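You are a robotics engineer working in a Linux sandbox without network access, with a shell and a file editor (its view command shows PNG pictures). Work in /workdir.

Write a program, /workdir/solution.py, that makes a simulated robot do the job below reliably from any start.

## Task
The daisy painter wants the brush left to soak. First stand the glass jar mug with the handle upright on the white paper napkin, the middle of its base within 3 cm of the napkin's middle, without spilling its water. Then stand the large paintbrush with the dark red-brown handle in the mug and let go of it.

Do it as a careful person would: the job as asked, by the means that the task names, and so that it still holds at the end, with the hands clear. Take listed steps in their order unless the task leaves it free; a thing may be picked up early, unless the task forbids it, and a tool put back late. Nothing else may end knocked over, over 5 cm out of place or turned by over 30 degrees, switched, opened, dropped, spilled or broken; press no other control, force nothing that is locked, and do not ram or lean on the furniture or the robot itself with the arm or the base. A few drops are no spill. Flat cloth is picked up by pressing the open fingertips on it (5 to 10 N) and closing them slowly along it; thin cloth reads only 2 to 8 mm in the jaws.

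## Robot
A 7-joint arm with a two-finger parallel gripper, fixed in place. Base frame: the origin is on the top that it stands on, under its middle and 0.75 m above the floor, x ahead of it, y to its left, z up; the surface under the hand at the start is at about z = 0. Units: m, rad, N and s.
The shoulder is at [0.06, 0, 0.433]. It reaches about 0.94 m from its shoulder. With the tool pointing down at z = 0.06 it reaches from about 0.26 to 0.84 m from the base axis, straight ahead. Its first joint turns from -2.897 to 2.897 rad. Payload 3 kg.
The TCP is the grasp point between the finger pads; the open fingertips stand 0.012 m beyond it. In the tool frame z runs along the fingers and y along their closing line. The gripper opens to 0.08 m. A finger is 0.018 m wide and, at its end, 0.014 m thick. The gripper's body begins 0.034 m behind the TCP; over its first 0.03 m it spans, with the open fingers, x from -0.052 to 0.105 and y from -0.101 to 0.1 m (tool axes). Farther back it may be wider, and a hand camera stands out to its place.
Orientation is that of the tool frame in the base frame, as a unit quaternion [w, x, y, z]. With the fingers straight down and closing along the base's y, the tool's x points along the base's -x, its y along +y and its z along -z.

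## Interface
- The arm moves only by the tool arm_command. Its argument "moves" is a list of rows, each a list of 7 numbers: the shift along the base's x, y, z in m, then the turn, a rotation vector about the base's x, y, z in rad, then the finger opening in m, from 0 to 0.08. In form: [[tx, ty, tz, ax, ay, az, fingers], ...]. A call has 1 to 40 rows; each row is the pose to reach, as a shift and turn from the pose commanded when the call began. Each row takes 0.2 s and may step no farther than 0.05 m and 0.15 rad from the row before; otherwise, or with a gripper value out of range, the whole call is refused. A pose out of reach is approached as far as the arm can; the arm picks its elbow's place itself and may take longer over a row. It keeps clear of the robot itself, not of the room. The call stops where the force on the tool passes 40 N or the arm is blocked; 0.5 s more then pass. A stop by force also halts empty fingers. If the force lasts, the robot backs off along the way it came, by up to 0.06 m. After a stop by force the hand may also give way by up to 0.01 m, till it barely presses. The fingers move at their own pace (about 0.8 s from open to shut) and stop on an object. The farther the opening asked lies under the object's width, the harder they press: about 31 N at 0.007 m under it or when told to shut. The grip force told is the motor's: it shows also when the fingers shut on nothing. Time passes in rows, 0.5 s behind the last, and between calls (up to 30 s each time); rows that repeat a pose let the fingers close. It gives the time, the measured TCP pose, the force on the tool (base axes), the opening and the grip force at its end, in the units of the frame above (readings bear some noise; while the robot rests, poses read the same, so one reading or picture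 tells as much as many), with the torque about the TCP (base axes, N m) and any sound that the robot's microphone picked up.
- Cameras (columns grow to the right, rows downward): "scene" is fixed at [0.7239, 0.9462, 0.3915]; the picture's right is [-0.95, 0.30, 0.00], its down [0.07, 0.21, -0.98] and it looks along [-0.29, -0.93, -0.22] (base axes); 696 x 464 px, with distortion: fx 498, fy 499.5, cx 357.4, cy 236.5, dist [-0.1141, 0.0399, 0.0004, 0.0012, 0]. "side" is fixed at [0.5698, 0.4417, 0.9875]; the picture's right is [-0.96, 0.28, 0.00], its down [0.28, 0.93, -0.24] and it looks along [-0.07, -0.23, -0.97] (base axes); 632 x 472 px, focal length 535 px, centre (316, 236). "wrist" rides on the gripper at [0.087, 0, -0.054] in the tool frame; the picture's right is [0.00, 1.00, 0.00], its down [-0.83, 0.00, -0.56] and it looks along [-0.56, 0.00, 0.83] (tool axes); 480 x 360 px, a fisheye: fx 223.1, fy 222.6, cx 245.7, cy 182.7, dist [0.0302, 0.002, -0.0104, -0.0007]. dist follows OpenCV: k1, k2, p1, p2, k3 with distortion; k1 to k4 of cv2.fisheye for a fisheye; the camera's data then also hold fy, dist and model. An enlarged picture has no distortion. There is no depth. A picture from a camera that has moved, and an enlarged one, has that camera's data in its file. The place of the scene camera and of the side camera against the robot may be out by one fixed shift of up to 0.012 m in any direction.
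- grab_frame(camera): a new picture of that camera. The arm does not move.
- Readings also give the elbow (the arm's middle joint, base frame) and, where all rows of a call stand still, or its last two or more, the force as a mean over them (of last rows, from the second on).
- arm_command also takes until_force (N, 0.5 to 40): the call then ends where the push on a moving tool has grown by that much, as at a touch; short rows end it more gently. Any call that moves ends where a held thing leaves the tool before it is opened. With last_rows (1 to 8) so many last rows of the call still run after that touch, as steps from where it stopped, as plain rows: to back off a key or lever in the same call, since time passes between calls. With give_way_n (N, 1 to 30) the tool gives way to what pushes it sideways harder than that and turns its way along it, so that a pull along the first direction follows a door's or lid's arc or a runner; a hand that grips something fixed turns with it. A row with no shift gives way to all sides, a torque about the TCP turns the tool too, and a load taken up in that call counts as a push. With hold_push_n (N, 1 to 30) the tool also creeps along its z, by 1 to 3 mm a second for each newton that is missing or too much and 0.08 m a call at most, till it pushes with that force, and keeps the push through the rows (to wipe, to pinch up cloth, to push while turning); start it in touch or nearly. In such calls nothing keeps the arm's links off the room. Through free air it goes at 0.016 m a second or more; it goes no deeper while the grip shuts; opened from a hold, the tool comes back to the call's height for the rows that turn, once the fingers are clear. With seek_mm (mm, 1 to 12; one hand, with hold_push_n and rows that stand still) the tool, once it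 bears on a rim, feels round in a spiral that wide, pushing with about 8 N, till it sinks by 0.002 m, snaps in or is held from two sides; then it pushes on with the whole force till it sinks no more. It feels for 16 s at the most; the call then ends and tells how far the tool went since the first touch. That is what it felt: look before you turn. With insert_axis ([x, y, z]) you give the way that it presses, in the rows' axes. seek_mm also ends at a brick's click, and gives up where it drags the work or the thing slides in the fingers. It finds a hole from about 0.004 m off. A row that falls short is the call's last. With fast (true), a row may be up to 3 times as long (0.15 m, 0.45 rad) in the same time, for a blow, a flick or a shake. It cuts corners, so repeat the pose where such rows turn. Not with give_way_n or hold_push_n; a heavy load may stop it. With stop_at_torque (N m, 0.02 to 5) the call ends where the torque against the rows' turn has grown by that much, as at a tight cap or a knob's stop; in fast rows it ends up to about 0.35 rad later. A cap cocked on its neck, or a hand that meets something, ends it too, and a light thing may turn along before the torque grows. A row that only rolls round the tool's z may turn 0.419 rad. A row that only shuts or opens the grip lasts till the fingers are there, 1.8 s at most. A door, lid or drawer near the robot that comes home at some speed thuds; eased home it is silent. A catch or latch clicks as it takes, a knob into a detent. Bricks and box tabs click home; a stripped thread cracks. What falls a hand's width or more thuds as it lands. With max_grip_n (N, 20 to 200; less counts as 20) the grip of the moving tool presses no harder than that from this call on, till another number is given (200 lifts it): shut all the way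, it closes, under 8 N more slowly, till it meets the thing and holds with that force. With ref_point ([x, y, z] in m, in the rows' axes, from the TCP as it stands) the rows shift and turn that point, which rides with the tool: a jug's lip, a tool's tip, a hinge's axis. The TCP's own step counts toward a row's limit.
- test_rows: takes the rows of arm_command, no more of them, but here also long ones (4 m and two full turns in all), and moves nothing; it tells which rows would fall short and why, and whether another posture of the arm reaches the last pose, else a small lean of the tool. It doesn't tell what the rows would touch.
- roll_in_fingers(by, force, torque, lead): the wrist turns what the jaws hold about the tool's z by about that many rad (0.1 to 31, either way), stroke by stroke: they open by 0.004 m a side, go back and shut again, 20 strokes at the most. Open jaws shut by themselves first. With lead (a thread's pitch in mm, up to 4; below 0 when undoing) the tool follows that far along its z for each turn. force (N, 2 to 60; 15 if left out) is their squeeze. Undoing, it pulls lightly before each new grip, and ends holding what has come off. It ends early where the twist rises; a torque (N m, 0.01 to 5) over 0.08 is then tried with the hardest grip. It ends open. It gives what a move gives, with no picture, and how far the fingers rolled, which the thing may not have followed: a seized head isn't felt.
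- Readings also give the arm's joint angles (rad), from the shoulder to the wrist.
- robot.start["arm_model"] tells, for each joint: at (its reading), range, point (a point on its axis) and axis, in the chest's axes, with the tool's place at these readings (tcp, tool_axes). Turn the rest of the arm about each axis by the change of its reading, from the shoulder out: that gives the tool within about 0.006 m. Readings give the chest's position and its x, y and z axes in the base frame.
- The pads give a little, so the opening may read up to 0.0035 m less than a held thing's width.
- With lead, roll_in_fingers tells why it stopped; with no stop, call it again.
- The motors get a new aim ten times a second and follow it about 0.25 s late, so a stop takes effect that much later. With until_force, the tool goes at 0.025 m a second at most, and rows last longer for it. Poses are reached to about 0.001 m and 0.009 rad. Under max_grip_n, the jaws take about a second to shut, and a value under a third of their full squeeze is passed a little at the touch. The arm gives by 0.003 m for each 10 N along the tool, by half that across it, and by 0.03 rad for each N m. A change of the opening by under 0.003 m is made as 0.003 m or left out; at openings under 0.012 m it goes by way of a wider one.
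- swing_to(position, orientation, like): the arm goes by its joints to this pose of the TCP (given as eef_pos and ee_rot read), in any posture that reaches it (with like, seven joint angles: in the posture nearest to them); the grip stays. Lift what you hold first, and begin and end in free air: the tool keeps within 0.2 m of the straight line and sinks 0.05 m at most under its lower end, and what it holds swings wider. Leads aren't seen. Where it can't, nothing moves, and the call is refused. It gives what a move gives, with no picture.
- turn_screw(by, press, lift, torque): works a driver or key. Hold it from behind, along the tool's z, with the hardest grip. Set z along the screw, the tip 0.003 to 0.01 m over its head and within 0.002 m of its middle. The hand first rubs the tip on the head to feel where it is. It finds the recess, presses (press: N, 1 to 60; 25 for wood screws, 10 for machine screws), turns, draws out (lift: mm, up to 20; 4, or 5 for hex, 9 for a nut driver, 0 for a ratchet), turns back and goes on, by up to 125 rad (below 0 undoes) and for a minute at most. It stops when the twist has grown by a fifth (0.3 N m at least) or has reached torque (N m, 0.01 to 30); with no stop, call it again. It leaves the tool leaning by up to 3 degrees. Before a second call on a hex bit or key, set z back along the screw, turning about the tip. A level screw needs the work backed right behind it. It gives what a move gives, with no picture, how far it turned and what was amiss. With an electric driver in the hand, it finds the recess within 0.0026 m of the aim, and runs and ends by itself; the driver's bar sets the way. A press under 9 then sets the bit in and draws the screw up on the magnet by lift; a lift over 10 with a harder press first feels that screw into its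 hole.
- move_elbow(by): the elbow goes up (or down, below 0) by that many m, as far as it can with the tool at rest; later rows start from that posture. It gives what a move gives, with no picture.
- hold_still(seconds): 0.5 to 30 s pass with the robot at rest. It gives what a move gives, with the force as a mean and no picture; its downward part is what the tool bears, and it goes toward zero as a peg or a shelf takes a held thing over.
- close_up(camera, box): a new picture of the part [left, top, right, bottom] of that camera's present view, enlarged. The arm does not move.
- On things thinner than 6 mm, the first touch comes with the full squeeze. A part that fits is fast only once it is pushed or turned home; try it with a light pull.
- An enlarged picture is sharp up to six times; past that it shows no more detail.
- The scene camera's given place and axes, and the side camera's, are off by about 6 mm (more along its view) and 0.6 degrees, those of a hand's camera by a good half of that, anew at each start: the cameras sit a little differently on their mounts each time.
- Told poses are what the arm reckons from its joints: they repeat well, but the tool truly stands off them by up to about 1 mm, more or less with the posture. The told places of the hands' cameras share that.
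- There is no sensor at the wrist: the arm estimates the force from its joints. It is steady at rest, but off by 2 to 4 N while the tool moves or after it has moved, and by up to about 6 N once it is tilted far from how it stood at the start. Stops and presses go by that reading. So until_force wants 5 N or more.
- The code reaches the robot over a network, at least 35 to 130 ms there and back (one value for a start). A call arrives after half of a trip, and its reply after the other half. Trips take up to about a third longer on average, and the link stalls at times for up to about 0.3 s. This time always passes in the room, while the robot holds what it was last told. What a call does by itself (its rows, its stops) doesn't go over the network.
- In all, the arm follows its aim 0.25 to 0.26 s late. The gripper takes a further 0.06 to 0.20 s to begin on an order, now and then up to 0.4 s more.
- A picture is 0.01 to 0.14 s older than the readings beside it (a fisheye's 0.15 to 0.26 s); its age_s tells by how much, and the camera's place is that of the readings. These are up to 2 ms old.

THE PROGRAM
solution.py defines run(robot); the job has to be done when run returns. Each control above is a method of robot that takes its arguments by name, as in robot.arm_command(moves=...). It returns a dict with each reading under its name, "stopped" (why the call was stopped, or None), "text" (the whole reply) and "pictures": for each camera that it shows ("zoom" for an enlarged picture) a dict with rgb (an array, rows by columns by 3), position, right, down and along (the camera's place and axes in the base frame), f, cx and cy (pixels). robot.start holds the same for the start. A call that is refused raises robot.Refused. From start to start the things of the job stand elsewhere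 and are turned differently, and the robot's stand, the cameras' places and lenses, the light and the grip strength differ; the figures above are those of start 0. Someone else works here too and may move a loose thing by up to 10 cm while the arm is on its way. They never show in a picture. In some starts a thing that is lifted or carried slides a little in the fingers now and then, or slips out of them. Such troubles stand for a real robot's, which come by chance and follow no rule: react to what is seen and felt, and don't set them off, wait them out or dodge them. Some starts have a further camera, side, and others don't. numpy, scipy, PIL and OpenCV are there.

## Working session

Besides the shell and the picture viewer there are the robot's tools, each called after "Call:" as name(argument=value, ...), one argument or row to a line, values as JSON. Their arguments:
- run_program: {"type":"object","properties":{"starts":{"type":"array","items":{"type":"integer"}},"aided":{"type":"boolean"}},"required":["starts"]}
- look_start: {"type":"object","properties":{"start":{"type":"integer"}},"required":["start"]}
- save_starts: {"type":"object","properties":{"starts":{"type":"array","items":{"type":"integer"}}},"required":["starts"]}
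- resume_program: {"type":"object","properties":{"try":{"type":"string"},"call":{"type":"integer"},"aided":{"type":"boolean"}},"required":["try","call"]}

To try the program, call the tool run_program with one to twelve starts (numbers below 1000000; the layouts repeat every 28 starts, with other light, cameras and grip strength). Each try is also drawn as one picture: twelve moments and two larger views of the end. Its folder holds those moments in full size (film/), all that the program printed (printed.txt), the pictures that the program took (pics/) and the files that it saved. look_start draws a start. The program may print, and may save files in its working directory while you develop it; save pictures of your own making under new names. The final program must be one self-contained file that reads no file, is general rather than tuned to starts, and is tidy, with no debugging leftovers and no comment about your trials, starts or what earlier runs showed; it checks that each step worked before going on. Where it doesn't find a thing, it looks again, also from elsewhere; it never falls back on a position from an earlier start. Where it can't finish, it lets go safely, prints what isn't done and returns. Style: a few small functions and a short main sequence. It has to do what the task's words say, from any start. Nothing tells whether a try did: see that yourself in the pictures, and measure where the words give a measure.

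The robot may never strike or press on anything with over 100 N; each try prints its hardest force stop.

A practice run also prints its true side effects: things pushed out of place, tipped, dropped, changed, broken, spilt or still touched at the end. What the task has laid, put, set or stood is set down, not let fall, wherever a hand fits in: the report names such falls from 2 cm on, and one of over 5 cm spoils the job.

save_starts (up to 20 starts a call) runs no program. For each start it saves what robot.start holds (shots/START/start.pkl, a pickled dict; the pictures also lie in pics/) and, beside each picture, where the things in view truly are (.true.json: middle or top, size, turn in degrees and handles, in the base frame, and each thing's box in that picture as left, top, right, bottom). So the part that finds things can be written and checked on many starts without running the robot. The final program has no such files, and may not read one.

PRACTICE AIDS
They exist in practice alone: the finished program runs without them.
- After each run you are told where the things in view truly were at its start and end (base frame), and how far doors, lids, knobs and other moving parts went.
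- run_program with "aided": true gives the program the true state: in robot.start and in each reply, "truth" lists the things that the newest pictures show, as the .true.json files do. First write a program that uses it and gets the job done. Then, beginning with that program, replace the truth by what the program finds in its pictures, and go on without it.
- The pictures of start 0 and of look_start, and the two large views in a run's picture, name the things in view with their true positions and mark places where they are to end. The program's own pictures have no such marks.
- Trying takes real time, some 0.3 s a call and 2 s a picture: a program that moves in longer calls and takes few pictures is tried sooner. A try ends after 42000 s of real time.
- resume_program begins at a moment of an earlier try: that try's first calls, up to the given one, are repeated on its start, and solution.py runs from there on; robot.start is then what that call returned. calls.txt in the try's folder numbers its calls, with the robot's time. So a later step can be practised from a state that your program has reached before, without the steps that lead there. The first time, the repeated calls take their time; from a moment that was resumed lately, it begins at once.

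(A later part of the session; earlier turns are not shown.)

```bash
cd /workdir && sed -n 105,260p runs/017_start58/trace.txt | cut -c1-220
```

```text
  115.2 mv n7 [0.6355, 0.1564, 0.288] F [-0.1, -0.5, -0.7] w 0.0802 ff 0.0  
  119.4 mv n18 [0.6099, 0.2158, 0.2878] F [-0.2, -1.1, 0.0] w 0.0802 ff 0.1  
look 21 locate r mug[0.456, 0.404, 0.062]0.0 apkin[0.439, 0.404, 0.003] brush[0.526, 0.123, 0.005]179.0
  find_handle -> (0.942, [0.556, 0.1217, 0.005], [1.0, 0.0, 0.0])
  121.2 mv n4 [0.5427, 0.1809, 0.2881] F [1.1, 0.4, -1.5] w 0.0802 ff 0.0  
look 22 locate r mug[0.456, 0.404, 0.062]0.0 apkin[0.439, 0.404, 0.003] brush[0.526, 0.123, 0.005]179.0
  find_handle -> (0.980, [0.555, 0.1213, 0.005], [1.0, 0.0, 0.0])
  fit_handle -> (0.759, [0.4712, 0.1243, 0.005], [0.9997, -0.0237, 0.0])
  fit_handle -> (0.894, [0.6395, 0.1209, 0.005], [-0.9999, 0.0164, 0.0])
  brush_pose -> ([0.6395, 0.1209, 0.005], [-0.9999, 0.0164, 0.0])
  bare_desk -> True
  bare_desk -> True
  126.0 mv n18 [0.5676, 0.1219, 0.2881] F [-1.4, -1.6, -1.6] w 0.0179 ff 0.1  
  127.9 mv n7 [0.5682, 0.1221, 0.1] F [0.8, 0.0, -0.3] w 0.0179 ff 0.1  
  129.3 mv n4 [0.5672, 0.122, 0.0418] F [0.0, 0.7, -0.2] w 0.0179 ff 0.1  
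look 23 hover r mug[0.456, 0.404, 0.062]0.0 apkin[0.439, 0.404, 0.003] brush[0.526, 0.123, 0.005]179.0
  fit_handle -> (0.907, [0.6408, 0.1215, 0.005], [-0.9999, 0.016, 0.0])
  hover -> [0.5688, 0.1226, 0.0]
  130.7 mv n3 [0.5684, 0.1227, 0.0342] F [0.6, 0.9, 0.0] w 0.0179 ff 0.0  
  133.2 mv n10 [0.5692, 0.1229, 0.0127] F [0.4, -0.5, -0.4] w 0.0179 ff 0.1  
  134.4 mv n2 [0.5692, 0.1229, 0.0128] F [0.4, -0.5, 0.5] w 0.0084 ff 24.9  
  grasp_brush -> True
  135.6 mv n3 [0.5693, 0.1225, 0.038] F [0.5, -1.6, -0.3] w 0.0084 ff 25.4  
  137.7 mv n8 [0.6691, 0.2193, 0.0401] F [1.1, -0.8, -1.4] w 0.0084 ff 24.5  
  138.9 mv n2 [0.669, 0.2191, 0.04] F [-0.1, 0.5, -1.1] w 0.03 ff 0.0  
  140.1 mv n3 [0.6687, 0.2197, 0.0799] F [0.2, -0.5, -1.6] w 0.03 ff 0.1  
  141.2 mv n3 [0.6688, 0.2194, 0.0998] F [-1.1, -1.6, 0.0] w 0.0802 ff 0.0  
  143.2 mv n7 [0.6682, 0.2196, 0.2881] F [-1.0, 0.9, -0.6] w 0.0802 ff 0.0  
  146.4 mv n13 [0.5427, 0.1806, 0.2886] F [0.0, -1.3, -1.8] w 0.0802 ff 0.1  
look 24 locate r mug[0.441, 0.45, 0.063]5.0 apkin[0.428, 0.438, 0.004] brush[0.633, 0.237, 0.005]151.0
  find_handle -> (0.950, [0.6603, 0.2223, 0.005], [-0.866, 0.5, 0.0])
  148.6 mv n6 [0.6412, 0.2798, 0.2879] F [0.4, 0.1, -1.1] w 0.0802 ff 0.2  
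look 25 locate r mug[0.441, 0.45, 0.063]5.0 apkin[0.428, 0.438, 0.004] brush[0.633, 0.237, 0.005]151.0
  find_handle -> (0.918, [0.6605, 0.2231, 0.005], [-0.866, 0.5, 0.0])
  fit_handle -> (0.878, [0.7325, 0.1836, 0.005], [-0.8792, 0.4765, 0.0])
  fit_handle -> (0.733, [0.5857, 0.2644, 0.005], [0.8702, -0.4926, 0.0])
  brush_pose -> ([0.7325, 0.1836, 0.005], [-0.8792, 0.4765, 0.0])
  bare_desk -> True
  bare_desk -> True
  152.2 mv n12 [0.6688, 0.2186, 0.2881] F [1.0, 0.1, 0.0] w 0.0175 ff 0.1  
  154.2 mv n7 [0.6696, 0.2169, 0.1006] F [0.1, -0.7, -1.1] w 0.0175 ff 0.1  
  155.5 mv n4 [0.6689, 0.218, 0.0413] F [-0.8, -0.4, -0.5] w 0.0175 ff 0.0  
look 26 hover r mug[0.441, 0.45, 0.063]5.0 apkin[0.428, 0.438, 0.004] brush[0.633, 0.237, 0.005]151.0
  fit_handle -> (0.917, [0.7336, 0.1827, 0.005], [-0.8768, 0.4809, 0.0])
  hover -> [0.6704, 0.2174, 0.0]
  156.9 mv n3 [0.6705, 0.2179, 0.0341] F [0.1, 0.2, -0.6] w 0.0175 ff 0.2  
  159.4 mv n10 [0.6701, 0.2165, 0.0131] F [1.1, 0.7, -0.8] w 0.0175 ff 0.1  
  160.6 mv n2 [0.6709, 0.217, 0.0132] F [1.5, 0.2, -1.5] w 0.0084 ff 25.0  
  grasp_brush -> True
  162.6 mv n7 [0.6706, 0.217, 0.0632] F [0.8, 0.2, -0.9] w 0.0084 ff 24.7  
  163.7 mv n3 [0.6704, 0.2166, 0.0995] F [-1.3, -1.1, -1.0] w 0.0084 ff 24.8  
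  165.7 mv n7 [0.6704, 0.217, 0.26] F [0.7, 0.3, -1.2] w 0.0084 ff 25.4  
  168.3 mv n10 [0.4367, 0.3325, 0.2601] F [0.3, 1.2, -0.7] w 0.008 ff 24.6  
  170.7 mv n9 [0.4367, 0.3315, 0.3607] F [2.6, -2.0, -2.6] w 0.008 ff 25.2  
look 27 carry_brush r mug[0.441, 0.45, 0.063]5.0 apkin[0.428, 0.438, 0.004] brush[0.406, 0.333, 0.328]178.0
  find_mug -> (0.338, [0.4278, 0.4498, 0.0])
  mug_still_at -> False
  carry_brush -> False
  173.5 mv n11 [0.6708, 0.2173, 0.3599] F [0.2, 0.5, -0.1] w 0.008 ff 25.1  
  175.9 mv n9 [0.6714, 0.217, 0.1002] F [0.5, 0.2, -1.7] w 0.008 ff 25.3  
  177.0 mv n3 [0.6703, 0.2165, 0.0629] F [0.9, -0.2, -0.9] w 0.008 ff 25.3  
  181.4 mv n19 [0.6707, 0.2174, 0.0141] F [0.1, -0.7, 0.9] w 0.008 ff 25.2  
  182.6 mv n2 [0.6704, 0.2174, 0.0133] F [-1.4, 0.3, -1.6] w 0.0182 ff 0.0  
  183.8 mv n3 [0.6707, 0.217, 0.054] F [0.0, -0.7, -0.9] w 0.0182 ff 0.0  
  185.1 mv n4 [0.6703, 0.217, 0.0999] F [1.2, -0.4, -0.4] w 0.0798 ff 0.0  
  187.1 mv n7 [0.6705, 0.217, 0.2877] F [-0.1, -1.1, -0.2] w 0.0798 ff 0.0  
  190.1 mv n12 [0.3995, 0.4462, 0.2882] F [2.3, 0.1, -2.2] w 0.0798 ff 0.1  
look 28 stand_brush_in_mug r mug[0.441, 0.45, 0.063]5.0 apkin[0.428, 0.438, 0.004] brush[0.631, 0.237, 0.005]151.0
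  find_mug -> (0.907, [0.4238, 0.4518, 0.0])
  mug_still_at -> False
look 29 locate r mug[0.441, 0.45, 0.063]5.0 apkin[0.428, 0.438, 0.004] brush[0.631, 0.237, 0.005]151.0
  find_mug -> (0.911, [0.4225, 0.451, 0.0])
  191.6 mv n4 [0.3781, 0.4926, 0.2881] F [0.1, -1.2, -2.2] w 0.0798 ff 0.0  
look 30 locate r mug[0.441, 0.45, 0.063]5.0 apkin[0.428, 0.438, 0.004] brush[0.631, 0.237, 0.005]151.0
  find_mug -> (0.947, [0.4238, 0.4476, 0.0])
  193.7 mv n7 [0.4245, 0.4477, 0.2886] F [-0.2, -0.7, -1.4] w 0.0798 ff 0.0  
  195.5 mv n6 [0.4236, 0.4475, 0.1547] F [0.6, -0.9, -0.4] w 0.0798 ff 0.1  
look 31 grasp_mug r mug[0.441, 0.45, 0.063]5.0 apkin[0.428, 0.438, 0.004] brush[0.631, 0.237, 0.005]151.0
  find_mug -> (0.263, [0.4338, 0.4336, 0.0])
  mug_still_at -> False
  grasp_mug -> False
  197.3 mv n6 [0.4229, 0.4475, 0.288] F [0.2, 0.1, -0.4] w 0.0798 ff 0.0  
  199.3 mv n7 [0.3802, 0.4892, 0.2885] F [0.4, -1.2, -1.3] w 0.0798 ff 0.0  
look 32 locate r mug[0.441, 0.45, 0.063]5.0 apkin[0.428, 0.438, 0.004] brush[0.631, 0.237, 0.005]151.0
  find_mug -> (0.946, [0.4236, 0.4487, 0.0])
  201.4 mv n7 [0.4236, 0.4491, 0.2886] F [1.2, -0.8, 0.8] w 0.0798 ff 0.1  
  203.1 mv n6 [0.4236, 0.4479, 0.1539] F [1.0, -0.9, 0.5] w 0.0798 ff 0.1  
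look 33 grasp_mug r mug[0.441, 0.45, 0.063]5.0 apkin[0.428, 0.438, 0.004] brush[0.631, 0.237, 0.005]151.0
  find_mug -> (0.260, [0.4336, 0.4347, 0.0])
  mug_still_at -> False
  grasp_mug -> False
  205.0 mv n6 [0.4238, 0.4482, 0.2887] F [1.2, 0.4, -0.7] w 0.0798 ff 0.0  
  206.9 mv n7 [0.3799, 0.4905, 0.2882] F [1.5, -0.2, -2.3] w 0.0798 ff 0.1  
look 34 locate r mug[0.441, 0.45, 0.063]5.0 apkin[0.428, 0.438, 0.004] brush[0.631, 0.237, 0.005]151.0
  find_mug -> (0.939, [0.4236, 0.4467, 0.0])
  209.0 mv n7 [0.4235, 0.447, 0.2891] F [-0.2, 1.0, 1.2] w 0.0798 ff 0.2  
  210.8 mv n6 [0.4231, 0.4461, 0.1534] F [-0.2, -1.9, -0.8] w 0.0798 ff 0.0  
look 35 grasp_mug r mug[0.441, 0.45, 0.063]5.0 apkin[0.428, 0.438, 0.004] brush[0.631, 0.237, 0.005]151.0
  find_mug -> (0.282, [0.4336, 0.4347, 0.0])
  mug_still_at -> False
  grasp_mug -> False
  212.6 mv n6 [0.4232, 0.4459, 0.289] F [0.4, 0.7, -0.2] w 0.0798 ff 0.1  
  214.6 mv n7 [0.3799, 0.4886, 0.2882] F [0.5, -1.4, -1.0] w 0.0798 ff 0.0  
look 36 locate r mug[0.441, 0.45, 0.063]5.0 apkin[0.428, 0.438, 0.004] brush[0.631, 0.237, 0.005]151.0
  find_mug -> (0.946, [0.4231, 0.4488, 0.0])
  216.7 mv n7 [0.4225, 0.4494, 0.2882] F [0.1, 0.0, -1.1] w 0.0798 ff 0.1  
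  218.4 mv n6 [0.4232, 0.4484, 0.1544] F [-1.1, -0.1, -1.1] w 0.0798 ff 0.1  
look 37 grasp_mug r mug[0.441, 0.45, 0.063]5.0 apkin[0.428, 0.438, 0.004] brush[0.631, 0.237, 0.005]151.0
  find_mug -> (0.269, [0.4331, 0.4328, 0.0])
  mug_still_at -> False
  grasp_mug -> False
  220.3 mv n6 [0.4234, 0.4481, 0.2887] F [-0.1, 0.9, -1.2] w 0.0798 ff 0.0  
  222.3 mv n7 [0.3793, 0.4907, 0.2881] F [0.6, -0.9, -0.6] w 0.0798 ff 0.0  
look 38 locate r mug[0.441, 0.45, 0.063]5.0 apkin[0.428, 0.438, 0.004] brush[0.631, 0.237, 0.005]151.0
  find_mug -> (0.940, [0.4248, 0.449, 0.0])
  224.3 mv n7 [0.4254, 0.4493, 0.2874] F [0.1, 0.2, -0.3] w 0.0798 ff 0.1  
  226.1 mv n6 [0.425, 0.4488, 0.1549] F [0.2, 1.3, -0.6] w 0.0798 ff 0.0  
look 39 grasp_mug r mug[0.441, 0.45, 0.063]5.0 apkin[0.428, 0.438, 0.004] brush[0.631, 0.237, 0.005]151.0
  find_mug -> (0.267, [0.4328, 0.433, 0.0])
  mug_still_at -> False
  grasp_mug -> False
  227.9 mv n6 [0.4245, 0.4486, 0.2885] F [-1.4, 0.0, -0.3] w 0.0798 ff 0.1  
  229.9 mv n7 [0.3815, 0.4908, 0.2882] F [1.4, -1.5, -1.0] w 0.0798 ff 0.1  
look 40 locate r mug[0.441, 0.45, 0.063]5.0 apkin[0.428, 0.438, 0.004] brush[0.631, 0.237, 0.005]151.0
  find_mug -> (0.939, [0.4248, 0.447, 0.0])
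  232.0 mv n7 [0.4241, 0.4472, 0.2884] F [-0.5, -0.4, -1.0] w 0.0798 ff 0.1  
  233.7 mv n6 [0.425, 0.4461, 0.1547] F [-1.0, -0.3, -0.2] w 0.0798 ff 0.1  
look 41 grasp_mug r mug[0.441, 0.45, 0.063]5.0 apkin[0.428, 0.438, 0.004] brush[0.631, 0.237, 0.005]151.0
  find_mug -> (0.284, [0.4328, 0.435, 0.0])
  mug_still_at -> False
  grasp_mug -> False
  235.6 mv n6 [0.4246, 0.4463, 0.2887] F [0.7, -0.4, -0.2] w 0.0798 ff 0.0  
  237.6 mv n7 [0.3817, 0.4895, 0.2873] F [1.3, -0.9, -1.8] w 0.0798 ff 0.0  
look 42 locate r mug[0.441, 0.45, 0.063]5.0 apkin[0.428, 0.438, 0.004] brush[0.631, 0.237, 0.005]151.0
  find_mug -> (0.945, [0.4229, 0.4474, 0.0])
  239.6 mv n7 [0.4227, 0.4467, 0.2881] F [-0.4, -0.4, 0.3] w 0.0798 ff 0.0  
  241.4 mv n6 [0.4229, 0.4474, 0.1546] F [1.3, 0.0, 0.1] w 0.0798 ff 0.1  
look 43 grasp_mug r mug[0.441, 0.45, 0.063]5.0 apkin[0.428, 0.438, 0.004] brush[0.631, 0.237, 0.005]151.0
  find_mug -> (0.261, [0.4389, 0.4334, 0.0])
  mug_still_at -> False
  grasp_mug -> False
  243.2 mv n6 [0.4223, 0.4476, 0.2884] F [0.2, 1.9, -0.2] w 0.0798 ff 0.1  
  245.2 mv n7 [0.3799, 0.489, 0.2881] F [1.6, -1.1, -2.7] w 0.0798 ff 0.1  
look 44 locate r mug[0.441, 0.45, 0.063]5.0 apkin[0.428, 0.438, 0.004] brush[0.631, 0.237, 0.005]151.0
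  find_mug -> (0.950, [0.4244, 0.4476, 0.0])
  247.3 mv n7 [0.4243, 0.4475, 0.2885] F [-1.1, 0.5, 0.8] w 0.0798 ff 0.0  
  249.1 mv n6 [0.4242, 0.4475, 0.154] F [1.1, 0.3, 0.3] w 0.0798 ff 0.0  
look 45 grasp_mug r mug[0.441, 0.45, 0.063]5.0 apkin[0.428, 0.438, 0.004] brush[0.631, 0.237, 0.005]151.0
  find_mug -> (0.268, [0.4384, 0.4336, 0.0])
  mug_still_at -> False
  grasp_mug -> False
  250.9 mv n6 [0.424, 0.4476, 0.2884] F [-0.6, -0.5, -0.3] w 0.0798 ff 0.0  
  252.9 mv n7 [0.3808, 0.4896, 0.2882] F [0.2, -1.3, -2.4] w 0.0798 ff 0.1  
look 46 locate r mug[0.441, 0.45, 0.063]5.0 apkin[0.428, 0.438, 0.004] brush[0.631, 0.237, 0.005]151.0
  find_mug -> (0.950, [0.4242, 0.4476, 0.0])
  254.9 mv n7 [0.4241, 0.4473, 0.2882] F [-0.5, 0.9, -0.3] w 0.0798 ff 0.2  
```

```bash
cd /workdir && cat dev/final.py
```

```text
"""Stands the jar mug on the napkin, then stands the large paintbrush in the mug.

Everything is found with the wrist camera. Lengths are in metres, angles in radians.
"""
import cv2
import numpy as np
from scipy.spatial.transform import Rotation

UP = np.array([0.0, 0.0, 1.0])
LEVEL = np.array([1.0, 1.0, 0.0])

WIDE, NARROW = 0.08, 0.018              # finger openings for the mug and for the brush
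PADS = np.array([0.009, 0.0, 0.0024])   # middle of the pads' camera side, tool frame
PAD_SPAN = 0.0982                       # between the pads' outer edges when wide open
NEAREST = 0.37                          # the hand can't rise or sink closer to the base
SAFE_HEIGHT = 0.26                      # of the hand when it crosses the desk
CLOSE_VIEW = 0.37                       # height of the camera when it measures a thing
SWEEPS = [(0.48, 0.52, (0.0, 0.6, 1.2)),                # the camera's reach, height and directions;
          (0.40, 0.52, (-0.3, 0.3, 0.9, 1.3)),          # far to the sides it stays above tall things
          (0.42, 0.68, (-1.4, -0.7, 0.0, 0.7, 1.4, 2.1))]

WATER_HEIGHT, NECK_HEIGHT, RIM_HEIGHT, NECK_WIDTH = 0.08, 0.11, 0.1165, 0.0612
BRUSH_LENGTH, HANDLE_LENGTH, BRUSH_RADIUS = 0.2275, 0.172, 0.005
PINCH_AT, GRIP_AT = 0.017, 0.072        # from the end of the handle
GRIP_DEPTH = 0.007                      # of the held handle's axis, along the fingers
SURE = 0.62                             # score at which a thing counts as found
TRIES = 12


class Unfinished(Exception):
    """The job can't be completed."""


# Geometry

def heading(angle):
    return np.array([np.cos(angle), np.sin(angle), 0.0])


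def azimuth(vector):
    return np.arctan2(vector[1], vector[0])


def wrap(angle):
    return (angle + np.pi) % (2 * np.pi) - np.pi


def unit(vector):
    return vector / (np.linalg.norm(vector, axis=-1, keepdims=True) + 1e-12)


def distance(a, b=0.0):
    """Horizontal distance, from the base if only one point is given."""
    return np.linalg.norm((a - b) * LEVEL, axis=-1)


def outside(point, height):
    """The point at that height, moved out to where the hand can rise and sink."""
    return max(distance(point), NEAREST) * heading(azimuth(point)) + height * UP


def tool_rotation(yaw, pitch):
    """Fingers down with the camera side towards yaw; pitch raises the camera side."""
    return Rotation.from_euler("ZXY", [yaw, np.pi, pitch])


def wrist_turn(point, yaw):
    """How far the wrist stands from the middle of its range for this place and yaw."""
    return wrap(yaw - azimuth(point) - 1.25 * np.pi)


def mesh(half, step):
    ticks = np.arange(-round(half / step), round(half / step) + 1) * step
    return np.meshgrid(ticks, ticks, indexing="ij")


def level_grid(centre, half, step):
    x, y = mesh(half, step)
    return centre + np.dstack([x, y, 0 * x])


# Pictures

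def tones(rgb):
    """Redness, yellowness and lightness on a log scale."""
    red, green, blue = np.moveaxis(np.log(rgb.astype(np.float32) + 4), -1, 0)
    return np.dstack([red - green, green - blue, green])


def desk_tone(rgb):
    """The commonest warm tone in the picture."""
    pixels = tones(cv2.blur(rgb, (5, 5)))[::3, ::3].reshape(-1, 3)
    warm = (pixels[:, 0] > 0.02) & (pixels[:, 1] > 0.22) & (pixels[:, 2] > 3.5)
    pixels = pixels[warm] if warm.any() else pixels
    tone = np.median(pixels, axis=0)
    for _ in range(5):
        spread = np.abs((pixels - tone) / [0.04, 0.08, 0.6]).max(axis=1)
        tone = np.median(pixels[spread <= max(1, spread.min())], axis=0)
    return tone


class View:
    """A fisheye picture with tones relative to the desk, which cancels light and colour cast."""

    def __init__(self, camera):
        self.camera, self.position = camera, np.array(camera["position"])
        self.tones = tones(camera["rgb"]) - desk_tone(camera["rgb"])

    def at(self, points):
        """The three tones seen at a 2-D array of points; NaN outside the picture."""
        camera = self.camera
        axes = np.c_[camera["right"], camera["down"], camera["along"]]
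        x, y, z = np.moveaxis((points - self.position) @ axes, -1, 0)
        off_axis = np.hypot(x, y) + 1e-9
        angle = np.arctan2(off_axis, z)
        scale = angle * np.polyval([*camera["dist"][::-1], 1], angle ** 2) / off_axis
        column = np.float32(np.where(angle < 1.05, camera["f"] * scale * x + camera["cx"], -9))
        row = np.float32(camera["fy"] * scale * y + camera["cy"])
        seen = cv2.remap(self.tones, column, row, cv2.INTER_LINEAR, borderValue=(np.nan,) * 3)
        return np.moveaxis(seen, -1, 0)


def near(value, wanted, spread):
    return np.exp(-0.5 * ((value - wanted) / spread) ** 2)


def contrast(layer, inside, around, other_layer=None):
    """Everywhere: the mean of a layer under one mask, less its (or another's) mean under a second."""
    def mean(values, mask):
        return cv2.filter2D(np.float32(np.nan_to_num(values)), -1, np.float32(mask / mask.sum()),
                            borderType=cv2.BORDER_CONSTANT)
    return mean(layer, inside) - mean(layer if other_layer is None else other_layer, around)


def peak(score, points):
    index = np.unravel_index(score.argmax(), score.shape)
    return score[index], points[index]


def best(candidates):
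    return max(candidates, key=lambda candidate: candidate[0])


def camera_shift(view, pos, rot):
    """The camera's mounting error in the tool frame, from where the open finger pads appear."""
    u, v = mesh(0.01, 0.00025)
    pad = (u < 0) & (u > -0.003) & (abs(v) < 0.0066)
    border = (abs(u) < 0.003) & (abs(v) < 0.009) & ~pad
    u, v = mesh(0.02, 0.00025)
    edges = []
    for side in (-1, 1):
        points = PADS + np.dstack([0 * u, side * (PAD_SPAN / 2 + u), v])
        score = contrast(view.at(pos + points @ rot.as_matrix().T)[2], border, pad)
        edges.append(peak(score * (np.maximum(abs(u), abs(v)) < 0.01), points)[1])
    told = rot.inv().apply(view.position - pos)
    return PADS - PAD_SPAN / (edges[1] - edges[0])[1] * (np.mean(edges, axis=0) - told) - told


# Finding things. Each find_ function searches a square of the desk round centre
# and gives a score of up to about 1 and a place.

def find_napkin(view, centre, half):
    """A cream square with little that is pale around it."""
    points = level_grid(centre * LEVEL + 0.004 * UP, half, 0.003)
    red, yellow, light = view.at(points)
    cream = near(red, -0.15, 0.05) * near(yellow, -0.23, 0.08) * (light > 0.15)
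    pale = (yellow < -0.12) & (light > 0.1)
    x, y = mesh(0.08, 0.003)
    squares = [np.maximum(abs(x * c + y * s), abs(y * c - x * s))
               for c, s, _ in map(heading, np.arange(8) * np.pi / 16)]
    return best(peak(contrast(cream, square < 0.042, abs(square - 0.0515) < 0.0045, pale), points * LEVEL)
                for square in squares)


def find_mug(view, centre, half):
    """The disc of murky green painting water."""
    points = level_grid(centre * LEVEL + WATER_HEIGHT * UP, half, 0.002)
    red, yellow, light = view.at(points)
    murky = near(yellow, 0.08, 0.1) * (abs(red + 0.16) < 0.11) * (light > -0.4)
    radius = np.hypot(*mesh(0.05, 0.002))
    return peak(contrast(murky, radius < 0.028, abs(radius - 0.045) < 0.005), points * LEVEL)


def find_handle(view, centre, half):
    """A long, thin, dark red line; its direction comes as a third value."""
    points = level_grid(centre * LEVEL + BRUSH_RADIUS * UP, half, 0.002)
    paint = dark_red(view, points)
    x, y = mesh(HANDLE_LENGTH / 2, 0.002)
    lines = []
    for way in map(heading, np.arange(60) * np.pi / 60):
        within = abs(x * way[0] + y * way[1]) < HANDLE_LENGTH / 2
        across = abs(y * way[0] - x * way[1])
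        score = contrast(paint, within & (across < 0.0035), within & (abs(across - 0.011) < 0.002))
        lines.append((*peak(score, points), way))
    return best(lines)


def dark_red(view, points):
    red, yellow, light = view.at(points)
    return np.nan_to_num(np.clip((red - 0.5 * yellow - 0.04) / 0.12, 0, 1)
                         * np.clip((-light - red - 0.15) / 0.3, 0, 1))


def mug_still_at(view, mug):
    score, place = find_mug(view, mug, 0.08)
    return score > 0.3 and distance(place, mug) < 0.014


def neck_pattern(view, pos, rot):
    """The fine lines of the held mug's rim and thread, in rows of half a millimetre down its neck."""
    angle, depth = np.meshgrid(np.linspace(-0.7, 0.7, 15), np.arange(-0.012, 0.03, 0.0005))
    near_wall = np.dstack([0.03 * np.cos(angle), 0.03 * np.sin(angle), depth])
    light = view.at(pos + np.hstack([near_wall, near_wall * [-1, 1, 1]]) @ rot.as_matrix().T)[2]
    return np.nan_to_num(light - cv2.blur(light, (1, 9))).clip(-0.15, 0.15)


def mug_slide(before, now):
    """How far the mug has slid down between the pads, from two neck patterns."""
    return 0.0005 * cv2.matchTemplate(now, before[:-30], cv2.TM_CCOEFF_NORMED).argmax()


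def stands_on_paper(view, mug):
    """White paper shines through all of the water."""
    red, _, light = view.at(level_grid(mug + WATER_HEIGHT * UP, 0.016, 0.002))
    return np.mean((red < -0.145) | (light > 0.03)) > 0.85


def handle_score(view, ends, ways, length):
    """How well the outline of the handle's first part matches, for each of many poses."""
    def paint(along, aside):
        axis = ends[:, None] + along[:, None] * ways[:, None]
        return dark_red(view, axis + np.reshape(aside, (-1, 1)) * np.cross(UP, ways)[:, None]).mean(axis=1)
    along, cap = np.linspace(0.003, length, 30), np.linspace(0, 0.006, 12)
    radius = np.interp(along, [0, 0.02, 0.06, 0.12], [0.0032, 0.0037, 0.0043, 0.0052])
    sides = [paint(along, k * radius) - paint(along, (k + np.sign(k)) * radius)
             for k in (-0.95, -0.75, -0.5, 0.5, 0.75, 0.95)]
    caps = [paint(cap, aside) - paint(-cap, aside) for aside in (-0.002, 0.0, 0.002)]
    return 0.7 * np.mean(sides, axis=0) + 0.3 * np.mean(caps, axis=0)


def fit_handle(view, end, way, length):
    """Refines a guess of the lying handle's end and direction; gives score, end and direction."""
    random, pair = np.random.default_rng(0), np.array([end, end + length * way])
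    for spread in 0.005 * 0.7 ** np.arange(8):
        pairs = pair + random.normal(0, spread, (300, 2, 3)) * LEVEL
        score = handle_score(view, pairs[:, 0], unit(pairs[:, 1] - pairs[:, 0]), length)
        pair = pairs[np.argsort(score)[-10:]].mean(axis=0)
    return score.max(), pair[0], unit(pair[1] - pair[0])


def brush_pose(view, middle, line):
    """The handle's end and the direction to the bristles, which follow a bright ferrule."""
    poses = []
    for way in (line, -line):
        score, end, way = fit_handle(view, middle - HANDLE_LENGTH / 2 * way, way, 0.16)
        along = HANDLE_LENGTH + np.linspace([0.004, 0.032], [0.026, 0.045], 10).T
        ferrule, bristles = np.nan_to_num(view.at(end + along[..., None] * way)[2]).clip(-1, 0).mean(axis=1)
        poses.append((score + 0.4 * (ferrule - bristles), end, way))
    return best(poses)[1:]


def bare_desk(view, spot, way, side):
    """Whether there is room for a finger on that side of the handle."""
    along, aside = np.meshgrid(np.linspace(-0.012, 0.012, 12), np.linspace(0.012, 0.028, 12))
    red, yellow, _ = view.at(spot + along[..., None] * way + aside[..., None] * side)
    return np.mean((abs(red) < 0.1) & (abs(yellow) < 0.17)) > 0.8


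def brush_swing(view, pos, rot):
    """How far the bristle end hangs down between the pads: the handle then looks wider."""
    step, true_width = 0.0001, 0.0068
    along, aside = np.meshgrid(np.linspace(0.033, 0.049, 30), np.arange(-90, 91) * step)
    strip = np.dstack([along, aside, 0 * along + GRIP_DEPTH]) @ rot.as_matrix().T
    red, yellow, light = view.at(pos + strip).mean(axis=2)
    profile = red - 0.5 * yellow - 0.25 * light
    left, _, right = np.split(profile[8:] - profile[:-8], [71, 101])
    if not min(left.max(), -right.min()) > 0.12:
        return np.inf
    nearness = true_width / ((101 + right.argmin() - left.argmax()) * step)
    x, _, z = rot.inv().apply(view.position - pos)
    return np.arctan2((GRIP_DEPTH - z) * (1 - nearness), x + nearness * (along.mean() - x))


def handle_in_mug(view, mug):
    """Whether a dark red handle leans out over the mug's rim."""
    rise = np.linspace(0.015, 0.08, 20)[:, None]
    lines = [mug + RIM_HEIGHT * UP + 0.022 * way + rise * (UP + lean * way)
             for way in map(heading, np.arange(72) * np.pi / 36) for lean in (0.2, 0.3, 0.4, 0.5)]
    return dark_red(view, np.array(lines)).mean(axis=1).max() > 0.7


# The arm

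class Arm:
    def __init__(self, robot):
        self.robot, self.opening = robot, WIDE
        self.read(robot.start)
        start = View(robot.start["pictures"]["wrist"])
        self.camera = self.rot.inv().apply(start.position - self.pos)
        self.shifts = [camera_shift(start, self.pos, self.rot)]
        self.last_seen = {}

    def read(self, state):
        self.pos, self.width = np.array(state["eef_pos"]), state["gripper_width"]
        self.holding = self.opening == 0 and self.width > 0.003 and state["finger_force"] > 8
        self.rot = Rotation.from_quat(np.roll(state["ee_rot"], -1))
        x, y, z = self.rot.as_matrix().T
        self.yaw, self.pitch = azimuth(np.cross(UP, y)), np.arctan2(x[2], -z[2])
        return not state.get("stopped")

    def move(self, pos, yaw=None, pitch=None, speed=0.2, **options):
        """A smooth move round the base; tells whether it arrived without a stop."""
        def polar(point, yaw, pitch):
            return np.array([distance(point), azimuth(point), point[2], wrist_turn(point, yaw), pitch])
        start = polar(self.pos, self.yaw, self.pitch)
        change = polar(pos, self.yaw if yaw is None else yaw, self.pitch if pitch is None else pitch) - start
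        length = np.linalg.norm(change[:3] * [1, max(start[0], distance(pos)), 1])
        turn = np.hypot(change[1] + change[3], change[4])
        count = int(max(length / (0.2 * speed), turn / (0.45 * speed))) + 2
        share = np.arange(1, count + 1) / count
        share -= (0.2 if speed >= 0.2 else 0.5) * np.sin(2 * np.pi * share) / (2 * np.pi)
        path = [(r * heading(a) + z * UP, tool_rotation(a + turn + 1.25 * np.pi, pitch))
                for r, a, z, turn, pitch in start + share[:, None] * change]
        for first in range(0, count, 39):
            rows = [[*(point - self.pos), *(rot * self.rot.inv()).as_rotvec(), self.opening]
                    for point, rot in path[first:first + 39]]
            if not self.read(self.robot.arm_command(moves=np.array(rows + rows[-1:]).tolist(), **options)):
                return False
        return np.linalg.norm(self.pos - pos) < 0.006

    def travel(self, pos, yaw, pitch):
        """Up, across and down; tells whether it arrived."""
        height = max(self.pos[2], pos[2], SAFE_HEIGHT)
        legs = [(outside(self.pos, z), self.yaw, self.pitch) for z in (max(self.pos[2], 0.1), height)]
        legs += [(outside(pos, z), yaw, pitch) for z in (height, max(pos[2], 0.1))] + [(pos, yaw, pitch)]
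        for point, yaw, pitch in legs:
            turn = abs(wrap(yaw - self.yaw)) + abs(pitch - self.pitch)
            if (np.linalg.norm(point - self.pos) > 0.003 or turn > 0.03) and not self.move(point, yaw, pitch):
                return False
        return True

    def touch_down(self, pos, force):
        return self.move(pos, speed=0.015, until_force=force)

    def grip(self, opening):
        self.opening = opening
        for _ in range(2):  # a knock halts the fingers
            if self.read(self.robot.arm_command(moves=[[0, 0, 0, 0, 0, 0, opening]] * 2)):
                break
        return self.width

    def let_go(self, opening):
        """Opens and rises. Empty fingers only ease off, since what slipped out may stand against them."""
        self.grip(opening if self.holding else min(self.width + 0.004, WIDE))
        self.move(self.pos + 0.04 * UP)

    def set_down(self, lowest, opening):
        """Lowers what is held till it rests; a stop well above the lowest height is felt twice."""
        for _ in range(2):
            if self.holding and self.pos[2] > lowest + 0.012:
                self.touch_down(self.pos * LEVEL + lowest * UP, 8)
        self.let_go(opening)

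    def look(self):
        view = View(self.robot.grab_frame(camera="wrist")["pictures"]["wrist"])
        if self.width > WIDE - 0.001:
            self.shifts.append(camera_shift(view, self.pos, self.rot))
        view.position += self.rot.apply(np.median(self.shifts, axis=0))
        return view

    def look_down(self, point, height):
        """A view from straight above the point, the fingers open."""
        self.opening, yaw, pitch = WIDE, azimuth(point) - np.pi / 2, 0.4
        self.travel(outside(point, height) - tool_rotation(yaw, pitch).apply(self.camera), yaw, pitch)
        return self.look()


# Searching

def guesses(arm, find, least):
    """Where the thing was last seen, then the best place of each sweep round the base."""
    if find in arm.last_seen:
        yield arm.last_seen[find]
    for reach, height, angles in SWEEPS:
        score, place = 0, None
        for angle in sorted(angles, key=lambda angle: abs(angle - azimuth(arm.pos))):
            view = arm.look_down(reach * heading(angle), height)
            score, place = best([(score, place), find(view, view.position, 0.42)[:2]])
            if score > SURE:
                break
        if score > least and distance(place) < 0.86:
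            yield place


def locate(arm, find, name, least):
    """Finds a thing and measures it from straight above; gives the view and what find gives."""
    for place in guesses(arm, find, least):
        for _ in range(3):
            view = arm.look_down(place, CLOSE_VIEW)
            score, *found = find(view, view.position, 0.26)
            if score < least:
                break
            place = found[0]
            if distance(outside(place, 0), view.position) < 0.04:
                arm.last_seen[find] = place
                return (view, *found)
    raise Unfinished(f"the {name} was not found")


# The mug

def grasp_mug(arm, mug, side):
    """Takes the mug by its neck from above, the fingers closing along side."""
    yaw = min(azimuth(side) + np.array([-0.5, 0.5]) * np.pi, key=lambda yaw: abs(wrist_turn(mug, yaw)))
    if not (arm.travel(mug + (NECK_HEIGHT + 0.045) * UP, yaw, 0.0) and mug_still_at(arm.look(), mug)):
        return False
    for foot in (0.0, 0.013):  # it may stand on something flat
        arm.touch_down(mug + (foot + NECK_HEIGHT) * UP, 8)
        if arm.pos[2] < foot + NECK_HEIGHT + 0.004 and abs(arm.grip(0.0) - NECK_WIDTH) < 0.004:
            return True
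        arm.grip(WIDE)
    return False


def carry_mug(arm, napkin, side):
    """Carries the mug slowly and just clear of the flat things, so that a slip does not spill it."""
    origin, neck = arm.pos, neck_pattern(arm.look(), arm.pos, arm.rot)

    def carry(point, lift):
        for spot in np.linspace(arm.pos, point, int(distance(arm.pos, point) / 0.07) + 2)[1:]:
            height = origin[2] + lift + mug_slide(neck, neck_pattern(arm.look(), arm.pos, arm.rot))
            if not (arm.move(spot * LEVEL + height * UP, speed=0.04) and arm.holding):
                return False
        return True

    if carry(origin, 0.022) and carry(napkin + 0.125 * side, 0.022):
        score, napkin = find_napkin(arm.look(), napkin, 0.2)
        if score > SURE:
            arm.last_seen[find_napkin] = napkin
        carry(napkin if score > SURE else origin, 0.026)
    arm.set_down(NECK_HEIGHT - 0.008, WIDE)
    arm.last_seen[find_mug] = arm.pos * LEVEL


def stand_mug_on_napkin(arm):
    """Gives the mug's place once it is seen to stand on the middle of the napkin."""
    for _ in range(TRIES):
        mug, napkin = arm.last_seen.get(find_mug), arm.last_seen.get(find_napkin)
        if mug is None or distance(mug, napkin) > 0.1:
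            _, napkin = locate(arm, find_napkin, "napkin", 0.55)
        view, mug = locate(arm, find_mug, "mug", 0.42)
        if distance(mug, napkin) < 0.02 and stands_on_paper(view, mug):
            return mug
        side = unit(mug - napkin if distance(mug, napkin) > 0.1 else -napkin)
        if grasp_mug(arm, mug, side):
            carry_mug(arm, napkin, side)
    raise Unfinished("the mug does not stand on the napkin")


# The brush

def hover(arm, end, way, along):
    """Brings the fingers over the handle and measures that spot again from close by."""
    spot = end + along * way
    inward = np.clip(5 * (0.33 - distance(spot)), 0, 0.35) * (way @ unit(spot))
    arm.opening = NARROW
    if arm.travel(spot * LEVEL + 0.042 * UP, azimuth(-way), inward):
        score, end, way = fit_handle(arm.look(), end, way, 0.09)
        if score > 0.4:
            return (end + along * way) * LEVEL
    return None


def straddle(arm, spot):
    """Lowers the fingers till they are just over the desk, or touch something."""
    arm.move(spot + 0.034 * UP, speed=0.05)
    arm.touch_down(spot + (0.0128 + 0.007 * abs(arm.pitch)) * UP, 7)


def pull_brush_clear(arm, end, way, free_side):
    """Pinches the thin end, where a finger fits beside it, and slides the brush to the free side."""
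    spot, offset = hover(arm, end, way, PINCH_AT), 0.005
    for _ in range(0 if spot is None else 4):
        straddle(arm, spot + offset * free_side)
        if arm.pos[2] < 0.0175:
            if arm.grip(0.0) > 0.003:
                arm.move(arm.pos + 0.022 * free_side + 0.0005 * UP, speed=0.05)
            break
        landed_on_neighbour = arm.pos[2] > 0.023
        offset += 0.0013 if landed_on_neighbour else -0.001
    arm.let_go(NARROW)


def grasp_brush(arm, mug):
    """Takes the brush by its handle, first pulling it clear of what it lies against."""
    for _ in range(3):
        view, middle, line = locate(arm, find_handle, "brush", 0.6)
        end, way = brush_pose(view, middle, line)
        spot, across = end + GRIP_AT * way, np.cross(UP, way)
        if distance(spot, mug) < 0.16:
            raise Unfinished("the brush lies too close to the mug to be picked up")
        free = [side for side in (across, -across) if bare_desk(view, spot, way, side)]
        if len(free) != 1:
            break
        pull_brush_clear(arm, end, way, free[0])
    spot = hover(arm, end, way, GRIP_AT)
    if spot is not None:
        straddle(arm, spot)
        if 0.005 < arm.grip(0.0) < 0.012:
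            return True
    arm.let_go(NARROW)
    return False


def carry_brush(arm, mug):
    """Brings the brush above the mug; tells whether it came along and the mug is still there."""
    yaw = azimuth(mug) - np.pi / 4
    beside = mug + 0.07 * heading(yaw - np.pi / 2)
    return (arm.move(arm.pos + 0.05 * UP, speed=0.05)
            and arm.travel(beside + SAFE_HEIGHT * UP, yaw, arm.pitch)
            and arm.move(beside + 0.36 * UP, pitch=0.6)
            and arm.holding and mug_still_at(arm.look(), mug))


def insert_brush(arm, mug):
    """Lowers the bristles to the mug's bottom, leans the handle towards the rim and lets go."""
    yaw, reach = arm.yaw, BRUSH_LENGTH - GRIP_AT

    def tip_to(height, nearer, slope, **options):
        tip = [-reach * np.cos(swing), 0, GRIP_DEPTH + reach * np.sin(swing)]
        pos = mug + height * UP - nearer * heading(yaw) - tool_rotation(yaw, slope - swing).apply(tip)
        return arm.move(pos, yaw, slope - swing, **options)

    for _ in range(2):
        swing = brush_swing(arm.look(), arm.pos, arm.rot)
        if not (abs(swing) < 0.45 and tip_to(0.15, 0.003, 1.4)):
            return
    tip_to(0.09, 0.003, 1.4, speed=0.08, until_force=8)
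    tip_to(0.016, 0.018, 1.4, speed=0.08, until_force=8)
    if arm.holding and arm.pos[2] < reach + 0.04:
        tip_to(0.016, 0.02, 1.25, speed=0.08, until_force=8)
        arm.grip(0.05)
        arm.move(arm.pos - arm.rot.apply([0, 0, 0.08]) + 0.03 * UP)
    else:
        tip_to(0.16, 0.003, 1.4, speed=0.08)


def stand_brush_in_mug(arm, mug):
    """Returns once the brush is seen to stand in the mug."""
    for _ in range(TRIES):
        if grasp_brush(arm, mug):
            origin, yaw, pitch = arm.pos, arm.yaw, arm.pitch
            if carry_brush(arm, mug):
                insert_brush(arm, mug)
            if arm.holding:
                arm.travel(origin + 0.05 * UP, yaw, pitch)
                arm.set_down(origin[2], NARROW)
            elif any(handle_in_mug(arm.look_down(share * mug, 0.42), mug) for share in (0.8, 0.9)):
                return
        if not mug_still_at(arm.look_down(mug, CLOSE_VIEW), mug):
            mug = stand_mug_on_napkin(arm)
    raise Unfinished("every try with the brush failed")


def run(robot):
    arm, missing = Arm(robot), "the mug is not on the napkin and the brush is not in it"
    try:
        mug = stand_mug_on_napkin(arm)
        missing = "the brush is not in the mug"
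        stand_brush_in_mug(arm, mug)
    except (Unfinished, robot.Refused) as reason:
        print(f"Not done: {missing} ({reason}).")
        arm.set_down(0.013, WIDE)
        arm.move(outside(arm.pos, max(arm.pos[2], SAFE_HEIGHT)))
```

```bash
cd /workdir && cat dev/raised.py dev/shim.py dev/sh2.py; ls runs/017_start58
```

```text
def run(robot):
    arm = Arm(robot)
    mug = stand_mug_on_napkin(arm)
    T = {t["name"]: t for t in robot.grab_frame(camera="wrist")["truth"]}
    book = np.array(T["sketchbook"]["centre"]) * LEVEL; u = heading(np.radians(T["sketchbook"]["yaw"])); v = np.cross(UP, u)
    mode = 0 if mug[0] > 0.65 else 1 if mug[0] > 0.55 else 2
    for _ in range(5):
        if grasp_brush(arm, mug):
            spot = [book + 0.27 * u - 0.02 * v, book + 0.1 * u - 0.06 * v, book + 0.27 * u - 0.06 * v][mode]
            arm.move(arm.pos + 0.025 * UP); arm.move(spot + 0.04 * UP, arm.yaw + [0.1, 0.3, -0.5][mode])
            if arm.holding: arm.let_go(0.03); break
    stand_brush_in_mug(arm, mug)
_r = run
def run(robot):
    try: _r(robot)
    except Unfinished as e: print(e)


import pickle as _pickle, sys as _sys
_run = run
def _fmt(v):
    if isinstance(v, (tuple, list)): return "(" + ", ".join(_fmt(x) for x in v) + ")"
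    if isinstance(v, np.ndarray) and v.size < 9: return str(np.round(v, 4).tolist())
    if isinstance(v, (float, np.floating)): return f"{v:.3f}"
    if isinstance(v, (View, Arm)): return "."
    return getattr(v, "__name__", str(v))
def run(robot):
    out = open("trace.txt", "w"); log = []; last = [robot.start]
    def say(*a): out.write(" ".join(map(str, a)) + "\n"); out.flush()
    class Proxy:
        start = robot.start; Refused = robot.Refused
        def arm_command(self, **k):
            s = last[0] = robot.arm_command(**k)
            say(f"  {s['time_s']:.1f} mv n{len(k['moves'])}", s["eef_pos"], "F", s["contact_force"], "w", s["gripper_width"], "ff", s["finger_force"], s["stopped"] or "", s.get("heard") or "")
            return s
        def grab_frame(self, **k):
            s = robot.grab_frame(**k); p = last[0]; f = _sys._getframe(2)
            tag = f.f_code.co_name if f.f_code.co_name != "look_down" else f.f_back.f_code.co_name.replace("<genexpr>", "verify")
            log.append(dict(tag=tag, cam=s["pictures"]["wrist"], truth=s.get("truth"), pos=np.array(p["eef_pos"]), rot=Rotation.from_quat(np.roll(p["ee_rot"], -1)).as_matrix(), width=p["gripper_width"]))
            say("look", len(log) - 1, tag, *[f"{t['name'][-5:]}{t['centre']}{t.get('yaw', '')}" for t in s.get("truth") or [] if t["name"] in ("glass jar mug", "paper napkin", "large round paintbrush")])
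            return s
    G = globals()
    def spy(name):
        f = G[name]
        def g(*a, **k):
            r = f(*a, **k); say(" ", name, "->", _fmt(r)); return r
        g.__name__ = name; G[name] = g
    for n in "find_napkin find_mug find_handle mug_still_at mug_slide brush_swing carry_brush stands_on_paper fit_handle brush_pose bare_desk handle_in_mug grasp_mug hover grasp_brush insert_brush stand_brush_in_mug stand_mug_on_napkin".split():
        if n in G and not getattr(G[n], "_spied", 0): spy(n); G[n]._spied = 1
    try: _run(Proxy())
    finally: _pickle.dump(log, open("log.pkl", "wb"))
import sys,pickle,cv2,numpy as np,glob
cols=int(sys.argv[1]); ims=[]; cache={}
for key in sys.argv[2:]:
    run,_,idx=key.partition(':')
    run=glob.glob(f'runs/{run}')[0]
    L=cache.setdefault(run,pickle.load(open(run+'/log.pkl','rb')))
    for i in idx.split(','):
        r=L[int(i)]; im=r['cam']['rgb'][:,:,::-1].copy()
        cv2.putText(im,f"{run[5:]} {i} {r['tag']}",(5,15),0,0.5,(0,255,255),1); ims.append(im)
while len(ims)%cols: ims.append(ims[0]*0)
cv2.imwrite('dev/m.png',np.vstack([np.hstack(ims[i:i+cols]) for i in range(0,len(ims),cols)]))
calls.txt
film
film.png
log.pkl
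pics
printed.txt
solution.py
trace.txt
```

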